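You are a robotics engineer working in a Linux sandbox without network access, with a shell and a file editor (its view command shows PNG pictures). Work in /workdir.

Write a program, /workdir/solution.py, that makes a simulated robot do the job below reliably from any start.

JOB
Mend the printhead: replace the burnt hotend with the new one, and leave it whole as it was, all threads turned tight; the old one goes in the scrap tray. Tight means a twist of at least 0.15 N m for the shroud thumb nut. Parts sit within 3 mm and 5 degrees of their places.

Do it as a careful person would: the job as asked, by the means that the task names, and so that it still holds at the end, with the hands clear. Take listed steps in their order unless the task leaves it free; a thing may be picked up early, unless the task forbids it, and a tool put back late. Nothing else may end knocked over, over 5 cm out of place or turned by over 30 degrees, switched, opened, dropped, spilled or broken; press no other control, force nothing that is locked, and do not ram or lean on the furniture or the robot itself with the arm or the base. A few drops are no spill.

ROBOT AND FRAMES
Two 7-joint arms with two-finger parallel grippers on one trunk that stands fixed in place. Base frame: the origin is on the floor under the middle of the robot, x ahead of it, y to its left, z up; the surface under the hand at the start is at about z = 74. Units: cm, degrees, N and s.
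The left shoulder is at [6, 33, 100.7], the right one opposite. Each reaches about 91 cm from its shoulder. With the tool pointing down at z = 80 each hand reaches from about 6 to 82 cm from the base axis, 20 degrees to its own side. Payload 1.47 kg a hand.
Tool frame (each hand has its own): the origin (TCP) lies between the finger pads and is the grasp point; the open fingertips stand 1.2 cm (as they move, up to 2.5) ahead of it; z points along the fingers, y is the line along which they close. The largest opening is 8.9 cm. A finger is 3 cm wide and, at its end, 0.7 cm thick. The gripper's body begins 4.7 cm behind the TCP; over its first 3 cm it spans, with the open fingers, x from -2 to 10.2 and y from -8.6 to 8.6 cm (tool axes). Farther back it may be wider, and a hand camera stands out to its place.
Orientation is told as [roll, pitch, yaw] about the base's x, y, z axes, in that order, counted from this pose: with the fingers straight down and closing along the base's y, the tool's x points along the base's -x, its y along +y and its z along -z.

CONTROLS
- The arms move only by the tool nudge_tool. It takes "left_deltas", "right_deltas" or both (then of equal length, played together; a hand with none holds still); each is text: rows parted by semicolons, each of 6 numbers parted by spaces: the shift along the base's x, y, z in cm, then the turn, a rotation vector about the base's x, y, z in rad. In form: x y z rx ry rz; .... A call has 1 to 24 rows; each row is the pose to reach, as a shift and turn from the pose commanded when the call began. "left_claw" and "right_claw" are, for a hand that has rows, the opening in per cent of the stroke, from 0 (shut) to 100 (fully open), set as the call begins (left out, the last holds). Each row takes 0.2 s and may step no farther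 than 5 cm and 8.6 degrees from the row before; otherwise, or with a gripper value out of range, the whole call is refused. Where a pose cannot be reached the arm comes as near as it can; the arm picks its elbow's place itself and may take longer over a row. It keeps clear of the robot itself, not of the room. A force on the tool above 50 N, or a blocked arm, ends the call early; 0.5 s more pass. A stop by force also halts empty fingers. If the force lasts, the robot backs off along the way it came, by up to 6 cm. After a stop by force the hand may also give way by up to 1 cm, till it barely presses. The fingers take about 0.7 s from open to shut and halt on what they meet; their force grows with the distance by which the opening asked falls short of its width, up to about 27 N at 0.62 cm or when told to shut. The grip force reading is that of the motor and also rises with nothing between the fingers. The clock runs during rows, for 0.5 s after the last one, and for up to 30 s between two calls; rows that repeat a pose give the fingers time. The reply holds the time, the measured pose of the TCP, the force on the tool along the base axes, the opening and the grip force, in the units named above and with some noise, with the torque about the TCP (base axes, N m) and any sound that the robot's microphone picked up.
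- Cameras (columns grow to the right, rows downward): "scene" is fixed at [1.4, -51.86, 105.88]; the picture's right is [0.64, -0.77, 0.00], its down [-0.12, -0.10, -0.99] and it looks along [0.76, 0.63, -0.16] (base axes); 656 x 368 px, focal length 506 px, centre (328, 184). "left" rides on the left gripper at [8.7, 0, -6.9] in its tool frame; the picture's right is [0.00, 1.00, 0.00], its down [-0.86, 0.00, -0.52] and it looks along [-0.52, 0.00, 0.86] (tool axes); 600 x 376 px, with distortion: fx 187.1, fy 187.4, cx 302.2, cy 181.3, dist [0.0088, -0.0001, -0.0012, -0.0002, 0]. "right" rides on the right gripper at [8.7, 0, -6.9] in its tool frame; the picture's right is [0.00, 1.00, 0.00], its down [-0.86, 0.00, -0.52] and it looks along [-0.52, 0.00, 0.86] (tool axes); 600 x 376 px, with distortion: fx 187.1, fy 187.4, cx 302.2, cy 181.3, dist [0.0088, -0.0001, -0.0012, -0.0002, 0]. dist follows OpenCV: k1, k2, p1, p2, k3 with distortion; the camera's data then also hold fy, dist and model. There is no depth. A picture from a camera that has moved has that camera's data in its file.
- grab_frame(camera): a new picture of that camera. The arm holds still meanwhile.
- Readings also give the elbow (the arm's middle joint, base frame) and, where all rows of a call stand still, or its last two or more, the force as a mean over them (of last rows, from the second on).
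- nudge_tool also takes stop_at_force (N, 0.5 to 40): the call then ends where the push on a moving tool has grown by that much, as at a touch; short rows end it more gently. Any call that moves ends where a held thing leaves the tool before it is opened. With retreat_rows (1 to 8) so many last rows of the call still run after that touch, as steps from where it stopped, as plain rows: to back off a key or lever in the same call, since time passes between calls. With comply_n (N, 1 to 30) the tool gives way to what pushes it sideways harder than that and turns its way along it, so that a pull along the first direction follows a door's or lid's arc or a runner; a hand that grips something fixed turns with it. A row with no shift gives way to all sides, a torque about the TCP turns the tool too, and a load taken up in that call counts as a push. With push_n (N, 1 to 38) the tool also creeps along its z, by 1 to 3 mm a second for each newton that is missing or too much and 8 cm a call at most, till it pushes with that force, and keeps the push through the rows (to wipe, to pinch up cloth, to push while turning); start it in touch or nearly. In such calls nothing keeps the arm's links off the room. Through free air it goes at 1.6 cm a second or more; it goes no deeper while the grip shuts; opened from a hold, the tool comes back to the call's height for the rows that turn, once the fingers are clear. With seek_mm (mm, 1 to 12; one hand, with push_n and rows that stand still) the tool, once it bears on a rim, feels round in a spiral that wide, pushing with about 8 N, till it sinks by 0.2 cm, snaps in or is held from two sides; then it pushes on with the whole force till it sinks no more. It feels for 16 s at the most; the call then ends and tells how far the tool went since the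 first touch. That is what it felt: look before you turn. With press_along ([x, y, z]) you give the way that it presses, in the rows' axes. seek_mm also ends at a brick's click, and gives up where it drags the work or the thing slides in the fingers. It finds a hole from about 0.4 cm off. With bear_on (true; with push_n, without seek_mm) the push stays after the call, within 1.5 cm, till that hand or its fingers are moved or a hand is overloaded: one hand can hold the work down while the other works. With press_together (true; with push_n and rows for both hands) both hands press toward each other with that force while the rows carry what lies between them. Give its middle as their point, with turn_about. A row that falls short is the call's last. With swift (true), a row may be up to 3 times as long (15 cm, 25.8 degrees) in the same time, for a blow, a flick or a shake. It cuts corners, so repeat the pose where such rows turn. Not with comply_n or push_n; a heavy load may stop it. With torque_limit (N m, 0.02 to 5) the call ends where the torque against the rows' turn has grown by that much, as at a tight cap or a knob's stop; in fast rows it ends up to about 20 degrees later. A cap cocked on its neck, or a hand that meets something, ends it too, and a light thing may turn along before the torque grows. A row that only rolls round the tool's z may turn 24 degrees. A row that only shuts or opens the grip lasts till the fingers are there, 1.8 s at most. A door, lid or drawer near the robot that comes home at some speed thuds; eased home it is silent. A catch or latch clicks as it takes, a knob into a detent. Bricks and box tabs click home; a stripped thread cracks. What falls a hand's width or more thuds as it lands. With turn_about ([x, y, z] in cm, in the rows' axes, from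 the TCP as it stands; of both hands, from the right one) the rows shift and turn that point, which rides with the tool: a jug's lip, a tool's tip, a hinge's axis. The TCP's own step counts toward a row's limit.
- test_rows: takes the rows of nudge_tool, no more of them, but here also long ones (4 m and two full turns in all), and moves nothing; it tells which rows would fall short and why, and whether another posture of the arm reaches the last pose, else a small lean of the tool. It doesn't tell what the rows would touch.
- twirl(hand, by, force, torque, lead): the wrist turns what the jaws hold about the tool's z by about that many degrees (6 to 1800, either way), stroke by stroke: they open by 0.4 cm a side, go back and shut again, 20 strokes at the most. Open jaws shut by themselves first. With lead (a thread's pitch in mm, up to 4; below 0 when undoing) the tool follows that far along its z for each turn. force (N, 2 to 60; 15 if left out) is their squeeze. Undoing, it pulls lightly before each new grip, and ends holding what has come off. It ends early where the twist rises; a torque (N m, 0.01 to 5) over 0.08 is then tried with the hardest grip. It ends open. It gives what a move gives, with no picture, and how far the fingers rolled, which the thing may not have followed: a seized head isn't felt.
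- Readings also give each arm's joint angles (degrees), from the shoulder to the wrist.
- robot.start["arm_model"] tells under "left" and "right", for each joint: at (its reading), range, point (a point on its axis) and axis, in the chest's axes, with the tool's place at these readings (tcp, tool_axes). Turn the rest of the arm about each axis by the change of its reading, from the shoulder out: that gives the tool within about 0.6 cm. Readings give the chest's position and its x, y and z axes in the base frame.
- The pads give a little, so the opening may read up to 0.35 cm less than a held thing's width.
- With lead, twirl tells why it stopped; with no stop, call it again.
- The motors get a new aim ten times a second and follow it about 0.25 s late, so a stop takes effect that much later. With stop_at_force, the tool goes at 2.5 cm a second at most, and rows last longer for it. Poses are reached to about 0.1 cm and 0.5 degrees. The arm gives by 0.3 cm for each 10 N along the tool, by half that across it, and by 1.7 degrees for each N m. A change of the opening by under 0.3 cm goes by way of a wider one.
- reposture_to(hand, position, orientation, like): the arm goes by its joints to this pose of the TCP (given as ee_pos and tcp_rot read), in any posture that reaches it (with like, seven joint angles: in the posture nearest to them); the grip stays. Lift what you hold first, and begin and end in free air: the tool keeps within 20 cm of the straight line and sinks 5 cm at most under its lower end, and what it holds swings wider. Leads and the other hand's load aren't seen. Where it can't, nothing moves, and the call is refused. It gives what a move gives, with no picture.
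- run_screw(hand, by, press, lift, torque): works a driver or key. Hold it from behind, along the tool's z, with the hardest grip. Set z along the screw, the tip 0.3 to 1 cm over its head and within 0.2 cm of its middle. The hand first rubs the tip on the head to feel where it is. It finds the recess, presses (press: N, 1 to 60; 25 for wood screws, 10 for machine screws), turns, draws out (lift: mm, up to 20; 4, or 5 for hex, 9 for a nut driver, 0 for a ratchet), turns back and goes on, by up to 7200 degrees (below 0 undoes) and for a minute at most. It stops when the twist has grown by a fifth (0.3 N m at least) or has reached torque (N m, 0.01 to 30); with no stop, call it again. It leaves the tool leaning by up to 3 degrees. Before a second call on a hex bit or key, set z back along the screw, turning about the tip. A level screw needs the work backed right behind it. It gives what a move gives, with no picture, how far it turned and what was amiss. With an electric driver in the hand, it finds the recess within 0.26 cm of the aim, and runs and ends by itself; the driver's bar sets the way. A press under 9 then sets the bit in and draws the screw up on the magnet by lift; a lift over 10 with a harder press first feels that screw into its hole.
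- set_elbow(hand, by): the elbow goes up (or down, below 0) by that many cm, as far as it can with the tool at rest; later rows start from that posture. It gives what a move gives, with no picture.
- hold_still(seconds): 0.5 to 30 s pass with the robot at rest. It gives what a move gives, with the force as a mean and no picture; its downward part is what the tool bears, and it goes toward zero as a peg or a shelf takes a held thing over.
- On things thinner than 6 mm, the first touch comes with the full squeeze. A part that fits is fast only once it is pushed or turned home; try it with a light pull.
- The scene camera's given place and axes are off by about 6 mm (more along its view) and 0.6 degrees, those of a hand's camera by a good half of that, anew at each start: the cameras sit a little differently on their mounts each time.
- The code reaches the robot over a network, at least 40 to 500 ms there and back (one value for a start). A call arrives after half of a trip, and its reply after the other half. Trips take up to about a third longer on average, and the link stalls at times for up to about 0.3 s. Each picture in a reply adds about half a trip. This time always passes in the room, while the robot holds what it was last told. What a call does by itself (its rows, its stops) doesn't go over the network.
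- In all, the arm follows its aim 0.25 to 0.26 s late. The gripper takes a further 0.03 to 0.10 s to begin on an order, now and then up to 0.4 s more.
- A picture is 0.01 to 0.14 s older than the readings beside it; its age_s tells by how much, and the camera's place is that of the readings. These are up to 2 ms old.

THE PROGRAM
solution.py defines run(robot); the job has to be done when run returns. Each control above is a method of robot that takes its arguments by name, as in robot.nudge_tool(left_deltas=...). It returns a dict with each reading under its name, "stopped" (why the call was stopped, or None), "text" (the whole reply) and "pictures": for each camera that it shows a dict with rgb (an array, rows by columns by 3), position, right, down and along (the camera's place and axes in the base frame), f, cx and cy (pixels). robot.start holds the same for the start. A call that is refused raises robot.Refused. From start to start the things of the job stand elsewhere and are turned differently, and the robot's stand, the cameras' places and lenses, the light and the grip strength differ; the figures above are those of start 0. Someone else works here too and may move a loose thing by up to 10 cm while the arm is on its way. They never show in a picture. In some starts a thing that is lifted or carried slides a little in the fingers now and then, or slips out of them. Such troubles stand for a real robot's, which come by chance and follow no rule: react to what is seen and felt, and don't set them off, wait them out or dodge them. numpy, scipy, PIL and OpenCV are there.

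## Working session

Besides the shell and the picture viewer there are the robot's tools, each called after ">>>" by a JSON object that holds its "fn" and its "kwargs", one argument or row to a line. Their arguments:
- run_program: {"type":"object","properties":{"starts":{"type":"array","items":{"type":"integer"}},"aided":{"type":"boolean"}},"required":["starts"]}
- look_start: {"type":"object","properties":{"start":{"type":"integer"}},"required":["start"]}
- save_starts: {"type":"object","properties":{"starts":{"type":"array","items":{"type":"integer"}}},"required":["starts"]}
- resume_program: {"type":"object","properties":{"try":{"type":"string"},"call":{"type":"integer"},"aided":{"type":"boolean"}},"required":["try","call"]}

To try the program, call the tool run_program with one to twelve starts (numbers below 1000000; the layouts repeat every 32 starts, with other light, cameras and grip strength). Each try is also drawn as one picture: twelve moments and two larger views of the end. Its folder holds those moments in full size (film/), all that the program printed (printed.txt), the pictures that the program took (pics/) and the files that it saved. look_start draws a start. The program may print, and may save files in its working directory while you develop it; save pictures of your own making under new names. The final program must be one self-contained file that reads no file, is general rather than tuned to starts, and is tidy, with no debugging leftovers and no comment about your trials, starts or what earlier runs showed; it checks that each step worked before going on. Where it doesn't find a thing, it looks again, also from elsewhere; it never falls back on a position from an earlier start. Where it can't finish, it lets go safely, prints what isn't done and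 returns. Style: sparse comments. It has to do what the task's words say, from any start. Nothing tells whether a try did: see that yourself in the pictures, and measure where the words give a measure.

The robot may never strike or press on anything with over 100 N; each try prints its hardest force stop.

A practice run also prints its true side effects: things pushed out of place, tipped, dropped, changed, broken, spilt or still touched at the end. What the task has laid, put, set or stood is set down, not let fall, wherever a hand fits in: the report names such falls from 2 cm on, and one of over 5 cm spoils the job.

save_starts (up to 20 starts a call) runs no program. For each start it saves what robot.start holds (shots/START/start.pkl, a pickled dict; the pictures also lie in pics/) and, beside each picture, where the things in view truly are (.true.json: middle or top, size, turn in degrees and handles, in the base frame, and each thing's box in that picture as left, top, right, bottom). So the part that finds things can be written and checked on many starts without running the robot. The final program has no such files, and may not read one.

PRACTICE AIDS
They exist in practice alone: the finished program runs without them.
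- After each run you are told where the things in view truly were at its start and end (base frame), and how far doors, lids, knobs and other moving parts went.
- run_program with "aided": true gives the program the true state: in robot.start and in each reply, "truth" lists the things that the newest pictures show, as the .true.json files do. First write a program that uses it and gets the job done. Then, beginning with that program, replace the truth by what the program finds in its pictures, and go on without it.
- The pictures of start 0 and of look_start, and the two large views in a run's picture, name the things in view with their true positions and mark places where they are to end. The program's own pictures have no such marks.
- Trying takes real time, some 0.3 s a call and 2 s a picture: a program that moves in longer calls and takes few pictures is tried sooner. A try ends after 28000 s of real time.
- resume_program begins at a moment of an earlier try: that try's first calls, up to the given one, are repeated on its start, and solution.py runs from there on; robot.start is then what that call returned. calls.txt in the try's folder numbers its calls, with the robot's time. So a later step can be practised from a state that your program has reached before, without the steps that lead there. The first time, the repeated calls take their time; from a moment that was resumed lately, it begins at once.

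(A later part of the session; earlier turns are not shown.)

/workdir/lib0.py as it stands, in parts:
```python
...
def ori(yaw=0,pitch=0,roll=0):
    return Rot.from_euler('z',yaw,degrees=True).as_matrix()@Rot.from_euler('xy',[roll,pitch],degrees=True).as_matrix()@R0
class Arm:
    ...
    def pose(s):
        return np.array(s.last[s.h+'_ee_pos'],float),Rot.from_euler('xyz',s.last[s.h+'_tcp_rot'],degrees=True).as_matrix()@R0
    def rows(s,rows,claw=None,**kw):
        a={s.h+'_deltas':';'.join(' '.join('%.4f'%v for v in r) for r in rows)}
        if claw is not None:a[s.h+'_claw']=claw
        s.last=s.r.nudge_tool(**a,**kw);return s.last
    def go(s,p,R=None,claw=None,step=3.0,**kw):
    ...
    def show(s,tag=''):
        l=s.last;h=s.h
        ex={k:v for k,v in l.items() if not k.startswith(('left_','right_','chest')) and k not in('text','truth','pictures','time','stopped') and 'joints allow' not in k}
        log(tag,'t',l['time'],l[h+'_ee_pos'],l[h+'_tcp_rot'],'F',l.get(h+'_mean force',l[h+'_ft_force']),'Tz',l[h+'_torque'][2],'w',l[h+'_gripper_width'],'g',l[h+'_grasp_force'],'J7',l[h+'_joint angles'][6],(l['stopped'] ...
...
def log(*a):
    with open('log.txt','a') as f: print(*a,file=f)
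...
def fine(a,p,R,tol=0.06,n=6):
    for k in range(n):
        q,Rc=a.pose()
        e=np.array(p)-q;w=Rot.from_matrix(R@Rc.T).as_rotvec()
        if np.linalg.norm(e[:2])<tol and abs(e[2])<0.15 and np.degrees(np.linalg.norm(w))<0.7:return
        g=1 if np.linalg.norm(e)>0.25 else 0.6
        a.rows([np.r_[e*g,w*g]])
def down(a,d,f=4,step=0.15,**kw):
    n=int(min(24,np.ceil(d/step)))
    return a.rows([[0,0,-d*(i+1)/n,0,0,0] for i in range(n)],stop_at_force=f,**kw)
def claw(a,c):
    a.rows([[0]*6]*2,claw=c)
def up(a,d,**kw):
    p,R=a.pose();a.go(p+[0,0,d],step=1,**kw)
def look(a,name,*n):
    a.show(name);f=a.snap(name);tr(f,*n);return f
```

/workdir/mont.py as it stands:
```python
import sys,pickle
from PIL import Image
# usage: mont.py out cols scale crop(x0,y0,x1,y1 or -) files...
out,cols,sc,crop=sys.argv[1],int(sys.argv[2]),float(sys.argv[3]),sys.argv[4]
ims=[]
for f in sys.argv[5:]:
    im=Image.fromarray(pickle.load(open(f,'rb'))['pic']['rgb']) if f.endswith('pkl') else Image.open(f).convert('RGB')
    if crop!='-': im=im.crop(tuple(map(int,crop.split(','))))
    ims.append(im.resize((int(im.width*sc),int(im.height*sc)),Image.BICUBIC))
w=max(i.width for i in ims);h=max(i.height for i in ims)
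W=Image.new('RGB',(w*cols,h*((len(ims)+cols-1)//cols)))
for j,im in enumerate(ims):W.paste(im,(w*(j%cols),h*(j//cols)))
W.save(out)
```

```bash
cd /workdir && R=runs/008_start0; cut -c1-130 $R/log.txt; tail -1 $R/calls.txt; python3 mont.py v/a.png 3 2.6 200,100,410,290 $R/{b1,c0,c1,c2,c3,n0,n1,n3,n5}.pkl
```

```text
b0 t 515.2 [66.53, 5.48, 80.14] [0.1, 0.1, -0.3] F [-0.2, 0.0, -0.1] Tz 0.03 w 4.01 g 0.1 J7 -142.4  
b1 t 516.7 [66.54, 5.52, 80.17] [0.1, 0.1, -0.3] F [-0.04, 0.4, 0.41] Tz -0.26 w 2.89 g 27.5 J7 -142.4  
    burnt hotend [66.2, 5.5, 78.0] -90.0 0 [76.9, 79.1]
b2 t 520.0 [66.54, 5.52, 80.17] [0.1, 0.1, -0.3] F [-0.1, -0.4, -0.1] Tz -0.08 w 2.89 g 27.0 J7 -142.4 stopped in row 12 (left han
    burnt hotend [66.2, 5.5, 78.0] -90.0 0 [76.9, 79.1]
b3 t 521.9 [66.57, 5.54, 80.21] [0.0, 1.0, -0.4] F [5.0, -1.7, -2.6] Tz 0.29 w 2.89 g 26.9 J7 -143.1 stopped in row 4 (left hand):
    burnt hotend [66.2, 5.5, 78.0] -90.0 0 [76.9, 79.1]
set t 529.0 [59.95, -6.96, 76.45] [0.0, 0.1, 0.2] F [-0.5, -0.3, 0.8] Tz 0.01 w 0.0 g 22.1 J7 -129.5 stopped in row 14 (left hand)
b4 t 531.6 [59.88, -6.93, 79.48] [0.0, 0.1, 0.2] F [0.5, -0.3, -0.6] Tz -0.03 w 4.0 g 0.1 J7 -129.9  {'stops so far': '1, the hard
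    burnt hotend [67.3, -5.7, 75.1] 146.0 90 [74.0, 76.2]
c0 t 535.3 [66.52, 5.37, 84.0] [-0.2, 0.1, -0.3] F [-0.3, 0.6, -0.3] Tz 0.01 w 4.0 g 0.0 J7 -143.4  {'stops so far': '1, the harde
c1 t 536.6 [69.96, 5.56, 81.99] [0.2, -0.3, 0.1] F [0.3, -0.4, 0.0] Tz -0.02 w 4.0 g 0.1 J7 -145.9  {'stops so far': '1, the harde
c2 t 541.1 [66.53, 3.45, 83.48] [0.0, 0.3, 90.0] F [0.1, 1.0, -0.5] Tz 0.0 w 4.0 g 0.1 J7 -58.1  {'stops so far': '1, the hardest 
c3 t 544.4 [64.09, 5.52, 83.57] [0.3, -0.2, 179.9] F [0.4, 0.8, -0.7] Tz 0.0 w 4.0 g 0.1 J7 24.5  {'stops so far': '1, the hardest
n0 t 549.0 [68.18, 21.2, 84.03] [0.1, -0.2, 133.1] F [-0.2, -0.3, -0.7] Tz 0.0 w 4.0 g 0.1 J7 -33.5  {'stops so far': '1, the hard
n1 t 550.3 [67.85, 21.39, 79.08] [0.2, 0.1, 133.0] F [-0.1, -0.3, -0.6] Tz 0.0 w 4.0 g 0.0 J7 -33.6  {'stops so far': '1, the hard
n2 t 552.3 [67.9, 21.31, 77.17] [0.3, 0.1, 133.0] F [-0.5, -0.1, 0.2] Tz -0.02 w 4.0 g 0.1 J7 -33.5  {'stops so far': '1, the hard
n3 t 556.4 [67.86, 21.31, 86.2] [0.2, -0.4, 133.0] F [-0.4, -0.5, -1.2] Tz -0.01 w 2.2 g 26.8 J7 -33.7  {'stops so far': '1, the h
    new hotend [68.0, 21.2, 84.1] 43.0 0 [83.0, 85.2]
n4 t 560.8 [66.53, 5.58, 85.01] [0.1, 0.1, 0.2] F [1.1, 0.2, -0.2] Tz 0.01 w 2.2 g 26.5 J7 -143.3  {'stops so far': '1, the hardes
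    new hotend [66.3, 5.6, 82.9] -90.0 0 [81.8, 84.0]
n5 t 563.0 [66.51, 5.52, 82.0] [-0.2, 0.1, 0.2] F [-0.9, -0.1, -0.9] Tz -0.02 w 2.2 g 26.7 J7 -142.8  {'stops so far': '1, the har
    new hotend [66.3, 5.5, 79.9] -90.0 1 [78.8, 81.0]
160 563.1 s grab_frame
```

View /workdir/v/a.png

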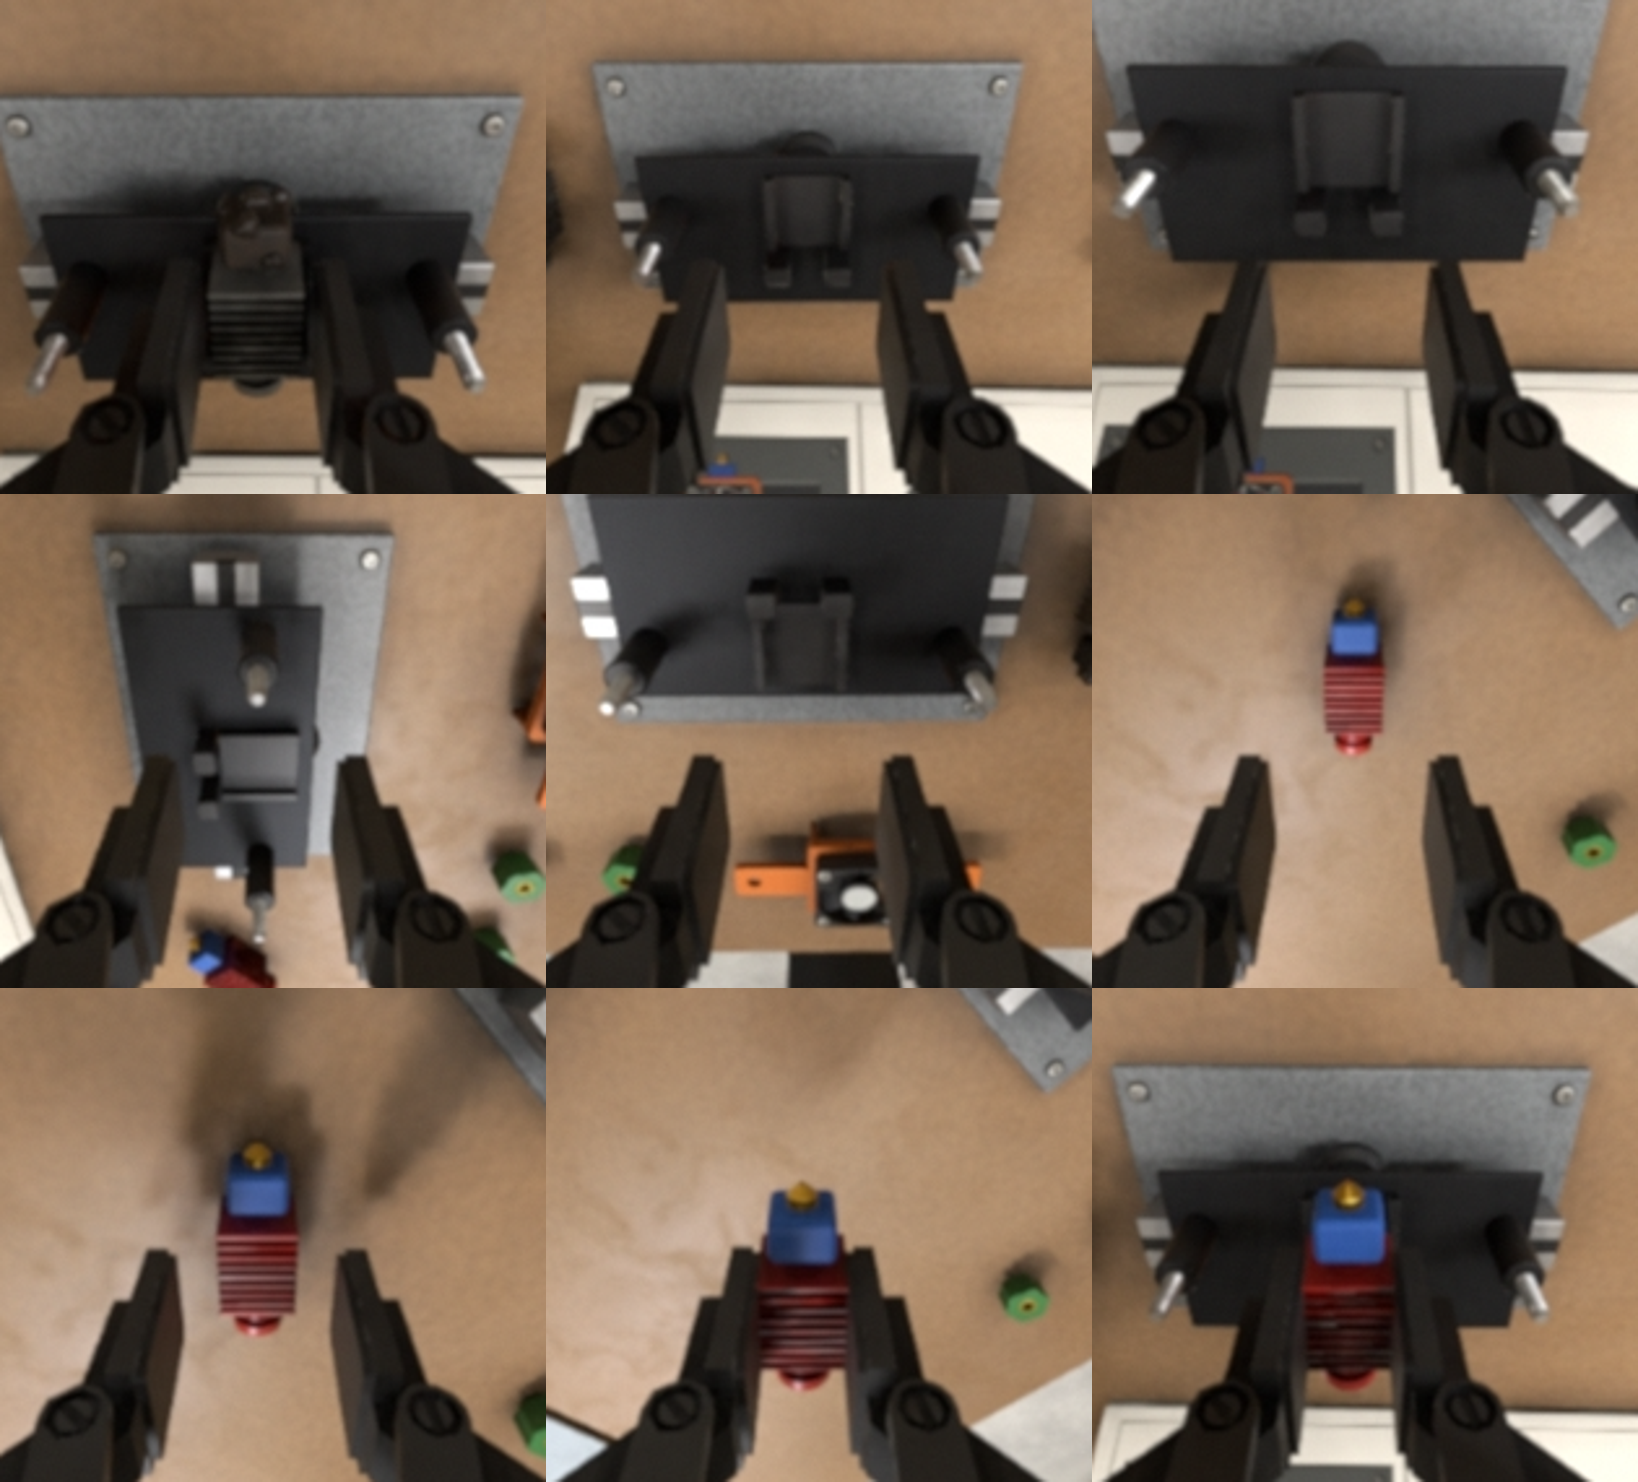

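```bash
cd /workdir
cat > vis0.py <<'E'
import numpy as np, cv2, pickle
from scipy.spatial.transform import Rotation as Rot
from scipy.optimize import least_squares
def load(f): return pickle.load(open(f,'rb'))['pic']
def cam(p,cal=None):
    A=np.array([p['right'],p['down'],p['along']],float).T
    u,_,v=np.linalg.svd(A);A=u@v
    c=np.array(p['position'],float)
    if cal is not None:
        c=c+A@cal[:3];A=A@Rot.from_rotvec(cal[3:6]).as_matrix()
    return c,A
def proj(p,X,cal=None):
    c,A=cam(p,cal);q=(np.asarray(X,float)-c)@A
    x,y=q[...,0]/q[...,2],q[...,1]/q[...,2]
    k1,k2,p1,p2,k3=p.get('dist',np.zeros(5));r=x*x+y*y;s=1+r*(k1+r*(k2+r*k3))
    return np.stack([p['f']*(x*s+2*p1*x*y+p2*(r+2*x*x))+p['cx'],p.get('fy',p['f'])*(y*s+p1*(r+2*y*y)+2*p2*x*y)+p['cy']],-1)
def rect(p,c,half,res,cal=None,ax=((1,0,0),(0,1,0))):
    h=np.broadcast_to(half,2)
    a=np.arange(-round(h[0]/res),round(h[0]/res)+1)*res;b=np.arange(-round(h[1]/res),round(h[1]/res)+1)*res
    X=np.array(c)+a[:,None,None]*np.array(ax[0])+b[None,:,None]*np.array(ax[1])
    uv=proj(p,X,cal).astype(np.float32)
    return cv2.remap(p['rgb'],uv[...,0],uv[...,1],cv2.INTER_CUBIC),X
E
cat > ba0.py <<'E'
from vis0 import *
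V=['003_start0/v%d'%i for i in range(8)]+['004_start0/n0','004_start0/n1','007_start0/q0','007_start0/s0','007_start0/s1','007_start0/p2']
P={v:load('runs/'+v+'.pkl') for v in V}
feat={'hub':[66.5,5.5,80.5],'nL':[66.5,10.3,81.2],'nR':[66.5,0.7,81.2]}
def meas(p,k,X,cal):
    X=np.array(X,float)
    for it in range(3):
        im,G=rect(p,X,1.1 if k=='hub' else 0.6,0.03,cal);im=im.astype(float)
        rr=np.linalg.norm(G-X,axis=-1)
        if k=='hub':
            g=im.mean(-1);w=np.clip((g-0.35*g.max())/(0.3*g.max()),0,1)*(rr<1.1)
        else:
            g=(im[...,0]-im[...,1])/(im.sum(-1)+10);lo=np.median(g[rr>0.55]);w=np.clip((g-lo-0.06)/0.06,0,1)*(rr<0.6)
        if w.sum()<10:return None
        X=(G*w[...,None]).sum((0,1))/w.sum()
    return proj(p,X,cal),w.sum()*0.03**2
cal=np.zeros(6)
for rnd in range(3):
    obs=[]
    for v,p in P.items():
        for k,X in feat.items():
            if k=='nL' and v.startswith('007'):continue
            if k=='nR' and v[-2:] in('s0','s1'):continue
            uv=proj(p,X,cal)
            if not(20<uv[0]<580 and 20<uv[1]<290):continue
            m=meas(p,k,X,cal)
            if m: obs.append((v,k,m[0],m[1]))
    def res(x):
        return np.concatenate([proj(P[v],x[6+3*list(feat).index(k):][:3],x[:6])-uv for v,k,uv,_ in obs]+[x[:3]/3,x[3:6]/0.06])
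    r=least_squares(res,np.r_[cal,np.concatenate(list(feat.values()))],loss='soft_l1',f_scale=0.3)
    cal=r.x[:6];feat=dict(zip(feat,r.x[6:].reshape(-1,3)))
print(cal[:3],np.degrees(cal[3:]),feat)
for o,e in zip(obs,r.fun.reshape(-1,2)):print(o[0][-2:],o[1],e.round(2),round(o[3],2),end=' | ')
np.save('cal0.npy',cal)
E
python3 ba0.py
```

```text
[ 0.15943995  0.12071831 -0.44926206] [-0.17137649  0.47603299 -0.11799614] {'hub': array([66.52022955,  5.55184939, 80.406281  ]), 'nL': array([66.51190816, 10.33510938, 81.157992  ]), 'nR': array([66.50925979,  0.74796807, 81.15310509])}
v0 hub [ 0.24 -0.05] 2.22 | v0 nL [0.02 0.01] 0.48 | v0 nR [0.02 0.21] 0.52 | v1 hub [ 0.41 -0.02] 1.91 | v1 nL [ 0.1 -0.6] 0.71 | v1 nR [ 0.32 -0.76] 0.73 | v2 hub [-0.46  0.19] 1.96 | v2 nL [-0.45  0.22] 0.66 | v2 nR [-0.91 -0.04] 0.66 | v3 hub [-0.03 -0.  ] 2.02 | v3 nL [-0.05 -0.08] 0.64 | v3 nR [ 0.14 -0.07] 0.68 | v4 hub [0.6  0.01] 2.02 | v4 nL [0.6  0.01] 0.67 | v4 nR [ 0.36 -0.04] 0.73 | v5 hub [0.21 0.15] 2.09 | v5 nL [-0.01  0.24] 0.71 | v5 nR [0.14 0.02] 0.7 | v6 hub [-0.23  0.03] 2.44 | v6 nR [-0.34  0.07] 0.06 | v7 hub [0.05 0.05] 2.09 | v7 nL [ 0.01 -0.06] 0.68 | v7 nR [-0.14 -0.23] 0.69 | n0 hub [0.11 0.06] 1.86 | n0 nL [ 0.03 -0.15] 0.46 | n0 nR [-0.31 -0.05] 0.62 | n1 hub [0.22 0.09] 1.84 | n1 nL [0.42 0.16] 0.49 | n1 nR [-0.05  0.1 ] 0.58 | q0 hub [-0.45  0.17] 2.18 | q0 nR [0.03 0.  ] 0.52 | s0 hub [-0.93 -0.39] 1.96 | s1 hub [-1.02 -0.28] 1.81 | p2 hub [0.14 0.  ] 2.2 | p2 nR [-0.02  0.11] 0.59 | 
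```

```bash
cd /workdir && cat >> vis0.py <<'E'
def gridview(p,c,half,cal,res=0.016,gain=1.0,ax=((1,0,0),(0,1,0))):
    im,G=rect(p,c,half,res,cal,ax);im=np.clip(255*(im/255.*gain)**0.6,0,255).astype(np.uint8).copy()
    h=np.broadcast_to(half,2);n0,n1=im.shape[:2]
    for k in range(-int(h[0]),int(h[0])+1):
        r=int(round(n0//2+k/res));im[r,::6]=(0,255,255);cv2.putText(im,str(k),(2,r-2),0,0.45,(255,255,0),1)
    for k in range(-int(h[1]),int(h[1])+1):
        r=int(round(n1//2+k/res));im[::6,r]=(0,255,255);cv2.putText(im,str(k),(r+2,12),0,0.45,(255,255,0),1)
    return im
def sheet(ims,cols,out='v/a.png'):
    h=max(i.shape[0] for i in ims);w=max(i.shape[1] for i in ims)
    W=np.zeros((h*((len(ims)+cols-1)//cols),w*cols,3),np.uint8)
    for j,i in enumerate(ims):W[h*(j//cols):h*(j//cols)+i.shape[0],w*(j%cols):w*(j%cols)+i.shape[1]]=i
    cv2.imwrite(out,W[...,::-1])
E
python3 -c "
from vis0 import *
cal=np.load('cal0.npy')
L=lambda n:load('runs/'+n+'.pkl')
ims=[]
for z in (77.6,78.4):
  for n in ['c0','c1','c2','c3']: ims.append(gridview(L('008_start0/'+n),[66.52,5.55,z-0.05],(3.6,3),cal,gain=1.5))
for n in ['h1','h3']: ims.append(gridview(L('007_start0/'+n),[66.52,5.55,79.05],(3.6,3),cal,gain=1.5))
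d=np.array([np.cos(np.radians(133)),np.sin(np.radians(133)),0]);e=np.array([-d[1],d[0],0])
ims.append(gridview(L('008_start0/n0'),[68.1,21.15,76.15],(3.6,3),cal,ax=(d,e)))
ims.append(gridview(L('003_start0/v9'),[68.1,21.15,76.15],(3.6,3),cal,ax=(d,e)))
sheet(ims,4)"
```

```text
(no output)
```

View /workdir/v/a.png

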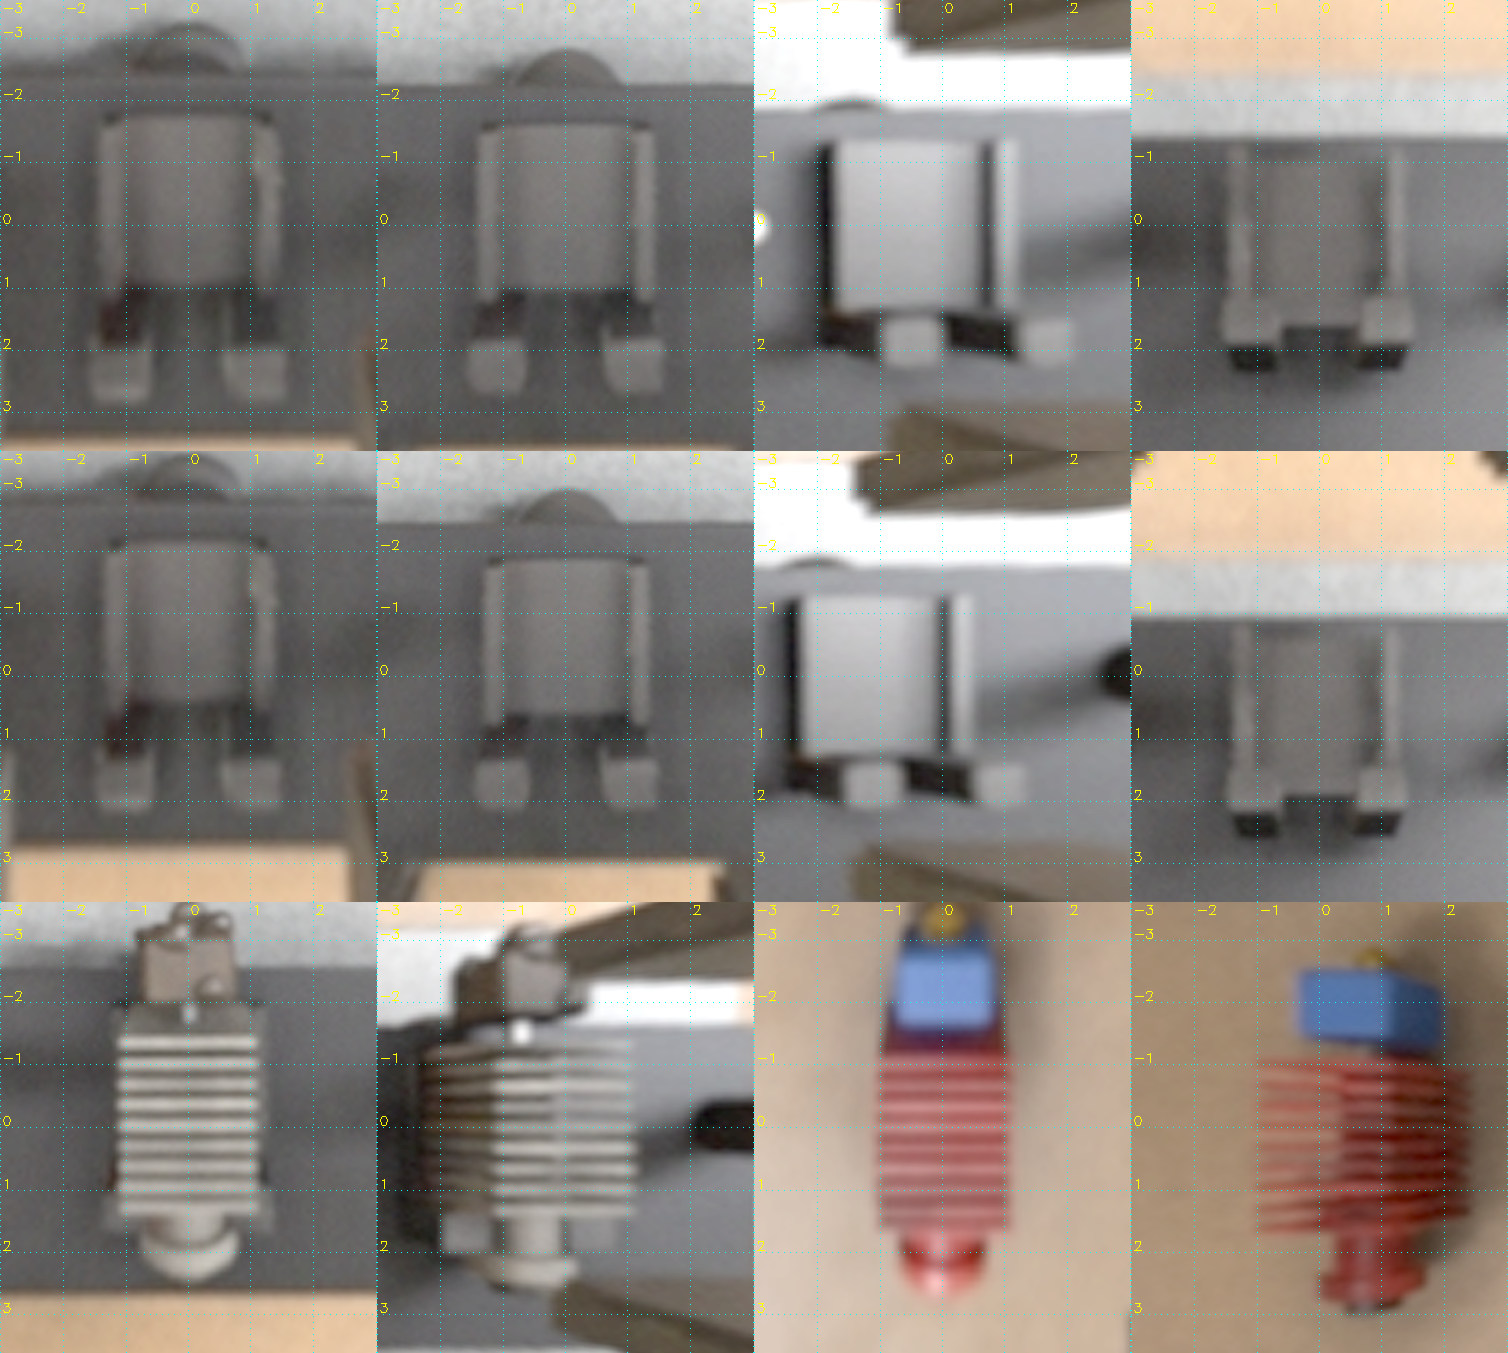

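```bash
cd /workdir
cat > exp7.py <<'E'
def run(robot):
    a=Arm(robot,'left');a.last=robot.hold_still(seconds=0.5)
    a.go([66.0,5.5,80.2],ori(0),stop_at_force=4);fine(a,[66.0,5.5,80.2],ori(0));look(a,'b0')
    claw(a,0);look(a,'b1','burnt')
    a.rows([[0,0,0.1*(i+1),0,0,0] for i in range(20)],stop_at_force=15);look(a,'b2','burnt')
    if a.last['stopped']:return
    up(a,3);look(a,'b3','burnt')
    a.go([62,-7,85],ori(0));a.go([62,-7,78.3],ori(0));down(a,2);a.show('set');claw(a,45);up(a,3);look(a,'b4','burnt')
    up(a,6)
    a.go([66.5,10,87],ori(100))
    h=np.array([68.1,21.1,75.1])
    a.go(h+[0,0,9],ori(133))
    d=np.array([np.cos(np.radians(133)),np.sin(np.radians(133)),0])
    a.go(h-0.2*d+[0,0,2.3],ori(133));fine(a,h-0.2*d+[0,0,2.3],ori(133));look(a,'n2')
    claw(a,0);up(a,9);look(a,'n3','new')
    a.go([65.75,5.5,85],ori(0));look(a,'n4','new')
    a.go([65.75,5.5,82],ori(0));fine(a,[65.75,5.5,82],ori(0));look(a,'n5','new')
    down(a,0.75);look(a,'n6','new')
    a.rows([[0.04*(i+1),0,0,0,0,0] for i in range(15)],stop_at_force=2.5);look(a,'n7','new')
    down(a,1.6,f=6,step=0.1);look(a,'n8','new');log(a.last['text'][-300:])
    down(a,0.8,f=15,step=0.1);look(a,'n9','new');log(a.last['text'][-300:])
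    claw(a,42);up(a,4);look(a,'n10','new')
    a.go([54,3,86],ori(0),claw=62);a.go([54.1,3.1,78.45],ori(0));fine(a,[54.1,3.1,78.45],ori(0));claw(a,0);look(a,'s0','fan')
    up(a,7);a.go([66.5,5.5,85],ori(0));a.go([66.5,5.5,83.5],ori(0));fine(a,[66.5,5.5,83.5],ori(0));look(a,'s1','fan')
    down(a,2,step=0.1);look(a,'s2','fan')
E
cat lib0.py exp7.py > solution.py
```

```text
(no output)
```

>>> {"fn": "resume_program", "kwargs": {
  "try": "007_start0",
  "call": 119,
  "aided": true
}}

```text
start 0: the program ran to its end; ended at 583 s after 54 calls; force stops 0; side effects: ph shroud is still touched; picture: runs/009_start0/film.png
truly, at the start (base frame, cm): new hotend middle [68.1, 21.1, 75.1], turned 43.0 degrees; fan shroud middle [66.5, 5.5, 79.1], turned -90.0 degrees; shroud thumb nut middle [66.5, 10.3, 80.4], turned -90.0 degrees; shroud thumb nut middle [66.5, 0.7, 80.4], turned -90.0 degrees; burnt hotend middle [66.2, 5.5, 78.0], turned -90.0 degrees; scrap top [75.1, -16.0, 74.4], turned -101.0 degrees; stepper driver module middle [48.4, 55.0, 75.9], turned 90.0 degrees; stepper driver module middle [44.2, 55.0, 75.9], turned -90.0 degrees; scrap tray middle [75.1, -16.0, 75.4], turned -101.0 degrees
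truly, at the end (base frame, cm): new hotend middle [66.2, 5.5, 78.0], turned -90.0 degrees; fan shroud middle [66.4, 5.5, 79.1], turned -90.0 degrees; shroud thumb nut middle [54.0, 13.9, 74.9], turned -166.0 degrees; shroud thumb nut middle [54.0, 19.8, 74.9], turned 11.0 degrees; burnt hotend middle [62.2, -7.1, 75.1], turned -90.0 degrees; scrap top [75.1, -16.0, 74.4], turned -101.0 degrees; leaflet middle [88.4, 14.6, 87.3], turned -91.0 degrees; scrap tray middle [75.1, -16.0, 75.4], turned -101.0 degrees
```

```bash
cd /workdir && R=runs/009_start0; grep -v "^right\|^chest" $R/log.txt| cut -c1-150 ; tail -1 $R/calls.txt
```

```text
b0 t 516.1 [65.97, 5.51, 80.22] [0.1, 0.1, -0.2] F [0.3, -0.4, 0.4] Tz -0.03 w 4.02 g 0.0 J7 -141.8  
b1 t 517.6 [65.97, 5.51, 80.22] [0.1, 0.1, -0.2] F [-0.05, 0.34, 0.1] Tz -0.02 w 2.2 g 26.6 J7 -141.8  
    burnt hotend [66.2, 5.5, 78.0] -90.0 0 [76.9, 79.1]
b2 t 522.5 [66.0, 5.49, 82.16] [0.1, 0.1, -0.2] F [0.6, 0.2, -0.9] Tz -0.02 w 2.2 g 27.0 J7 -142.2  
    burnt hotend [66.2, 5.5, 80.0] -90.0 0 [78.8, 81.1]
b3 t 524.0 [66.0, 5.5, 85.2] [0.1, 0.1, -0.2] F [0.3, 0.3, -0.2] Tz -0.03 w 2.2 g 27.0 J7 -142.9  
    burnt hotend [66.2, 5.5, 83.0] -90.0 0 [81.8, 84.1]
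set t 529.8 [61.94, -7.08, 77.32] [-0.2, 0.0, -0.1] F [0.7, -0.5, 0.6] Tz -0.03 w 2.2 g 26.4 J7 -132.2 stopped in row 10 (left hand): the force on the
b4 t 532.3 [61.88, -7.02, 80.33] [-0.2, 0.0, -0.1] F [-0.4, 0.3, 0.5] Tz -0.01 w 4.01 g 0.1 J7 -132.5  
    burnt hotend [62.2, -7.1, 75.1] -90.0 0 [74.0, 76.2]
n2 t 542.4 [68.25, 20.96, 77.45] [-0.1, -0.1, 133.1] F [1.2, -0.1, -0.4] Tz 0.0 w 4.01 g 0.0 J7 -32.5  
n3 t 546.6 [68.24, 21.0, 86.48] [-0.1, 0.0, 133.1] F [0.7, 0.0, -1.0] Tz 0.03 w 2.22 g 26.4 J7 -33.1  
    new hotend [68.1, 21.2, 84.1] 43.0 0 [83.0, 85.2]
n4 t 550.9 [65.82, 5.43, 84.87] [0.0, -0.1, -0.1] F [0.0, -0.2, 0.7] Tz -0.01 w 2.22 g 27.1 J7 -142.5  
    new hotend [66.1, 5.4, 82.6] -90.0 0 [81.5, 83.7]
n5 t 553.8 [65.76, 5.54, 81.94] [0.0, -0.1, 0.1] F [0.8, -0.8, 0.0] Tz -0.02 w 2.22 g 26.9 J7 -141.8  
    new hotend [66.0, 5.6, 79.6] -90.0 0 [78.5, 80.7]
n6 t 555.7 [65.77, 5.55, 81.22] [0.0, -0.1, 0.1] F [0.0, -0.7, -1.3] Tz -0.01 w 2.22 g 27.0 J7 -141.7  
    new hotend [66.0, 5.5, 78.9] -90.0 0 [77.8, 80.0]
n7 t 558.6 [66.01, 5.54, 81.2] [0.3, 0.2, 0.1] F [-0.6, -0.5, -0.3] Tz -0.02 w 2.22 g 27.3 J7 -141.9 stopped in row 10 (left hand): the force on the t
    new hotend [66.2, 5.6, 78.9] -90.0 0 [77.7, 80.0]
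n8 t 562.3 [65.96, 5.55, 80.35] [0.3, 0.2, 0.1] F [-1.1, 0.8, 0.6] Tz 0.0 w 2.22 g 27.6 J7 -141.7 stopped in row 14 (left hand): the force on the tool
    new hotend [66.2, 5.6, 78.0] -90.0 0 [76.9, 79.1]
 about the tool's z of: [40.0, -350.0]
stopped in row 14 (left hand): the force on the tool changed by as much as was asked; the commanded pose now lies on the row's line, as far along as t
n9 t 564.8 [65.97, 5.52, 80.33] [0.3, 0.0, 0.2] F [-6.5, 3.2, 12.4] Tz 0.02 w 2.22 g 26.9 J7 -141.6  
    new hotend [66.2, 5.5, 78.0] -90.0 0 [76.9, 79.1]
t_grasp_force: 0.0
left joints allow a turn about the tool's z of: [40.0, -350.0]
n10 t 568.1 [65.99, 5.56, 83.47] [0.3, 0.2, 0.1] F [0.1, 0.0, -1.2] Tz 0.01 w 3.65 g 0.0 J7 -142.3  
    new hotend [66.2, 5.5, 78.0] -90.0 0 [76.9, 79.1]
s0 t 573.9 [54.14, 3.12, 78.48] [-0.1, 0.1, 0.0] F [-0.03, -0.15, 0.13] Tz -0.01 w 4.01 g 26.9 J7 -130.8  
    fan shroud [54.0, 3.1, 75.4] -90.0 0 [74.0, 76.8]
s1 t 578.7 [66.55, 5.5, 83.45] [0.0, 0.0, 0.1] F [1.7, 0.6, -0.1] Tz -0.01 w 4.01 g 26.2 J7 -142.8  
    fan shroud [66.4, 5.5, 80.4] -90.0 0 [79.0, 81.8]
s2 t 582.6 [66.57, 5.47, 82.22] [0.0, -0.2, 0.1] F [0.8, 0.4, 0.4] Tz 0.01 w 4.01 g 26.6 J7 -142.4 stopped in row 15 (left hand): the force on the too
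    fan shroud [66.4, 5.5, 79.1] -90.0 0 [77.7, 80.5]
173 582.7 s grab_frame
```

```bash
cd /workdir
cat > exp8.py <<'E'
def run(robot):
    a=Arm(robot,'left');a.last=robot.hold_still(seconds=0.5)
    claw(a,60);up(a,4);look(a,'s3','fan')
    for i,(src,dst) in enumerate([((54.0,13.9),(66.5,10.3)),((54.0,19.8),(66.62,0.7))]):
        a.go([*src,86],ori(20),claw=42);a.go([*src,77.1],ori(20));fine(a,[*src,77.1],ori(20));claw(a,0);look(a,'a%d'%i)
        up(a,8);a.go([*dst,85],ori(90));a.go([*dst,84],ori(90));fine(a,[*dst,84],ori(90));look(a,'b%d'%i,'nut')
        down(a,1.5,f=4,step=0.1);look(a,'c%d'%i,'nut')
        a.last=robot.twirl(hand='left',by=360,force=20,lead=0.8,torque=0.2);look(a,'d%d'%i,'nut')
        for k in range(4):
            a.last=robot.twirl(hand='left',by=1800,force=20,lead=0.8,torque=0.2);look(a,'e%d'%i,'nut')
            if a.last['stopped']:break
        log(a.last['text'][-300:])
        up(a,3.5);look(a,'f%d'%i,'fan')
        p,R=a.pose();y=a.last['left_tcp_rot'][2]%360
        if 180<y<345:a.go(p,ori(180))
        a.go(p,ori(90))
E
cat lib0.py exp8.py > solution.py
```

```text
(no output)
```

>>> {"fn": "resume_program", "kwargs": {
  "try": "009_start0",
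  "call": 173,
  "aided": true
}}

```text
start 0: the program ran to its end; ended at 946 s after 46 calls; force stops 0; side effects: none; picture: runs/010_start0/film.png
truly, at the start (base frame, cm): new hotend middle [68.1, 21.1, 75.1], turned 43.0 degrees; fan shroud middle [66.5, 5.5, 79.1], turned -90.0 degrees; shroud thumb nut middle [66.5, 10.3, 80.4], turned -90.0 degrees; shroud thumb nut middle [66.5, 0.7, 80.4], turned -90.0 degrees; burnt hotend middle [66.2, 5.5, 78.0], turned -90.0 degrees; scrap top [75.1, -16.0, 74.4], turned -101.0 degrees; stepper driver module middle [48.4, 55.0, 75.9], turned 90.0 degrees; stepper driver module middle [44.2, 55.0, 75.9], turned -90.0 degrees; scrap tray middle [75.1, -16.0, 75.4], turned -101.0 degrees
truly, at the end (base frame, cm): new hotend middle [66.2, 5.5, 78.0], turned -90.0 degrees; fan shroud middle [58.5, 3.8, 75.4], turned -90.0 degrees; shroud thumb nut middle [66.5, 10.3, 80.4], turned 151.0 degrees; shroud thumb nut middle [66.5, 0.7, 80.4], turned -27.0 degrees; burnt hotend middle [62.2, -7.1, 75.1], turned -90.0 degrees; scrap top [75.1, -16.0, 74.4], turned -101.0 degrees; scrap tray middle [75.1, -16.0, 75.4], turned -101.0 degrees; leaflet middle [88.4, 14.6, 87.3], turned -91.0 degrees
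```

```bash
cd /workdir && R=runs/010_start0; grep -v "^right\|^chest\|54.0, 19.8\|54.0, 13.9" $R/log.txt| cut -c1-290 ; tail -1 $R/calls.txt
```

```text
s3 t 587.5 [66.49, 5.5, 85.83] [0.1, -0.2, -0.1] F [1.8, -0.8, 0.2] Tz 0.05 w 5.27 g 0.2 J7 -143.2  
    fan shroud [58.5, 3.8, 75.4] -90.0 0 [74.0, 76.8]
a0 t 594.4 [54.04, 13.99, 77.23] [0.2, -0.1, 20.0] F [-0.07, 0.44, 0.51] Tz 0.0 w 2.23 g 26.8 J7 -122.4  
b0 t 601.0 [66.55, 10.31, 84.07] [0.2, 0.4, 90.0] F [0.2, 0.3, -1.3] Tz 0.02 w 2.23 g 26.6 J7 -62.3  
    shroud thumb nut [66.5, 10.2, 81.7] -96.0 1 [80.8, 82.5]
c0 t 602.8 [66.58, 10.3, 83.75] [0.2, 0.4, 90.0] F [-0.8, 0.0, -0.1] Tz 0.01 w 2.23 g 27.0 J7 -62.3 stopped in row 5 (left hand): the force on the tool changed by as much as was asked; the commanded pose now li {'stopped in row 5 (left hand)': "the force on the tool changed by as much as w
    shroud thumb nut [66.6, 10.2, 81.4] -96.0 1 [80.5, 82.2]
d0 t 629.3 [66.49, 10.31, 83.7] [-0.2, -0.2, 89.6] F [0.1, 0.03, -0.08] Tz 0.0 w 3.29 g 0.0 J7 -62.3  {'fingers rolled': 360.0, 'strokes': 4}
    shroud thumb nut [66.5, 10.3, 80.8] -99.0 0 [79.9, 81.6]
e0 t 697.9 [66.5, 10.38, 83.5] [0.4, -0.6, -20.9] F [0.09, -0.25, -0.26] Tz -0.01 w 3.29 g 0.0 J7 -164.5  {'fingers rolled': 1190.0, 'strokes': 8}
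    shroud thumb nut [66.5, 10.3, 80.5] 151.0 0 [79.7, 81.4]
e0 t 760.8 [66.46, 10.31, 83.39] [-0.6, -1.1, 26.3] F [-0.33, 0.04, -0.13] Tz 0.05 w 3.29 g 0.0 J7 -120.6 the twist at the wrist rose to the torque asked for {'fingers rolled': 686.0, 'strokes': 7}
    shroud thumb nut [66.5, 10.3, 80.4] 151.0 0 [79.5, 81.2]
1
fingers rolled: 686.0
strokes: 7
stopped: the twist at the wrist rose to the torque asked for
f0 t 762.6 [66.49, 10.27, 86.96] [-0.6, -1.1, 26.3] F [-0.4, -1.0, 0.4] Tz 0.03 w 3.29 g 0.0 J7 -121.4  
    fan shroud [58.5, 3.8, 75.4] -90.0 0 [74.0, 76.8]
a1 t 770.9 [53.97, 19.78, 77.11] [0.0, 0.0, 19.8] F [-0.14, 0.04, 0.24] Tz 0.03 w 2.15 g 26.6 J7 -130.8  
b1 t 777.6 [66.6, 0.71, 83.94] [0.3, -0.1, 90.0] F [-1.1, -0.2, -0.2] Tz 0.03 w 2.15 g 26.8 J7 -55.8  
    shroud thumb nut [66.5, 10.3, 80.4] 151.0 0 [79.5, 81.2]
    shroud thumb nut [66.6, 0.7, 81.7] 81.0 0 [80.8, 82.5]
c1 t 780.1 [66.57, 0.69, 83.53] [0.3, 0.0, 90.0] F [-0.5, 0.6, 1.0] Tz -0.02 w 2.15 g 26.4 J7 -55.7 stopped in row 8 (left hand): the force on the tool changed by as much as was asked; the commanded pose now li {'stopped in row 8 (left hand)': "the force on the tool changed by as much as w
    shroud thumb nut [66.5, 10.3, 80.4] 151.0 0 [79.5, 81.2]
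    shroud thumb nut [66.6, 0.7, 81.3] 81.0 0 [80.4, 82.1]
d1 t 807.6 [66.53, 0.77, 83.47] [0.5, 0.1, 89.9] F [-0.09, -0.36, 0.16] Tz -0.01 w 3.28 g 0.2 J7 -56.4  {'fingers rolled': 360.0, 'strokes': 4}
    shroud thumb nut [66.5, 10.3, 80.4] 151.0 0 [79.5, 81.2]
    shroud thumb nut [66.5, 0.7, 80.8] 80.0 0 [79.9, 81.6]
e1 t 867.5 [66.56, 0.7, 83.26] [0.1, 0.8, -20.4] F [-0.1, -0.14, -0.04] Tz 0.03 w 3.28 g 0.0 J7 -160.8  {'fingers rolled': 1010.0, 'strokes': 7}
    shroud thumb nut [66.5, 10.3, 80.4] 151.0 0 [79.5, 81.2]
    shroud thumb nut [66.5, 0.7, 80.6] 152.0 0 [79.7, 81.4]
e1 t 941.4 [66.57, 0.72, 83.06] [0.5, 0.5, 25.9] F [-0.04, 0.04, -0.13] Tz 0.02 w 3.28 g 0.0 J7 -117.1 the twist at the wrist rose to the torque asked for {'fingers rolled': 863.0, 'strokes': 8}
    shroud thumb nut [66.5, 10.3, 80.4] 151.0 0 [79.5, 81.2]
    shroud thumb nut [66.5, 0.7, 80.4] -27.0 0 [79.5, 81.2]
1
fingers rolled: 863.0
strokes: 8
stopped: the twist at the wrist rose to the torque asked for
f1 t 943.0 [66.5, 0.76, 86.46] [0.5, 0.5, 25.9] F [0.5, 0.0, 0.2] Tz -0.03 w 3.28 g 0.2 J7 -117.6  
    fan shroud [58.5, 3.8, 75.4] -90.0 0 [74.0, 76.8]
219 945.7 s nudge_tool
```

```bash
cd /workdir && R=runs/010_start0; ls $R/pics | head -30 | tr '\n' ' '; ls $R/film; head -c 600 $R/printed.txt; sed -n '160,178p' $R/calls.txt | tr '\n' ';'; echo; sed -n '160,178p' runs/009_start0/calls.txt | tr '\n' ';'
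```

```text
201_left.json 201_left.png 205_left.json 205_left.png 210_left.json 210_left.png 216_left.json 216_left.png 218_left.json 218_left.png 220_left.json 220_left.png 223_left.json 223_left.png 226_left.json 226_left.png 228_left.json 228_left.png 234_left.json 234_left.png 239_left.json 239_left.png 241_left.json 241_left.png 244_left.json 244_left.png 247_left.json 247_left.png 250_left.json 250_left.png 00_512s.png
01_539s.png
02_568s.png
03_568s.png
04_599s.png
05_698s.png
06_761s.png
07_808s.png
08_868s.png
09_868s.png
10_941s.png
11_946s.png
160 566.0 s nudge_tool;161 567.6 s nudge_tool;162 567.7 s grab_frame;163 569.5 s nudge_tool;164 570.7 s nudge_tool;165 571.6 s nudge_tool;166 573.0 s nudge_tool;167 573.2 s grab_frame;168 575.3 s nudge_tool;169 577.4 s nudge_tool;170 578.3 s nudge_tool;171 578.4 s grab_frame;172 583.2 s nudge_tool;173 583.3 s grab_frame;174 584.5 s hold_still;175 586.0 s nudge_tool;176 587.5 s nudge_tool;177 587.6 s grab_frame;178 590.3 s nudge_tool;
160 566.7 s nudge_tool;161 568.1 s nudge_tool;162 568.3 s grab_frame;163 570.0 s nudge_tool;164 571.3 s nudge_tool;165 572.1 s nudge_tool;166 573.9 s nudge_tool;167 574.0 s grab_frame;168 576.2 s nudge_tool;169 577.8 s nudge_tool;170 578.7 s nudge_tool;171 578.8 s grab_frame;172 582.6 s nudge_tool;173 582.7 s grab_frame;
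```

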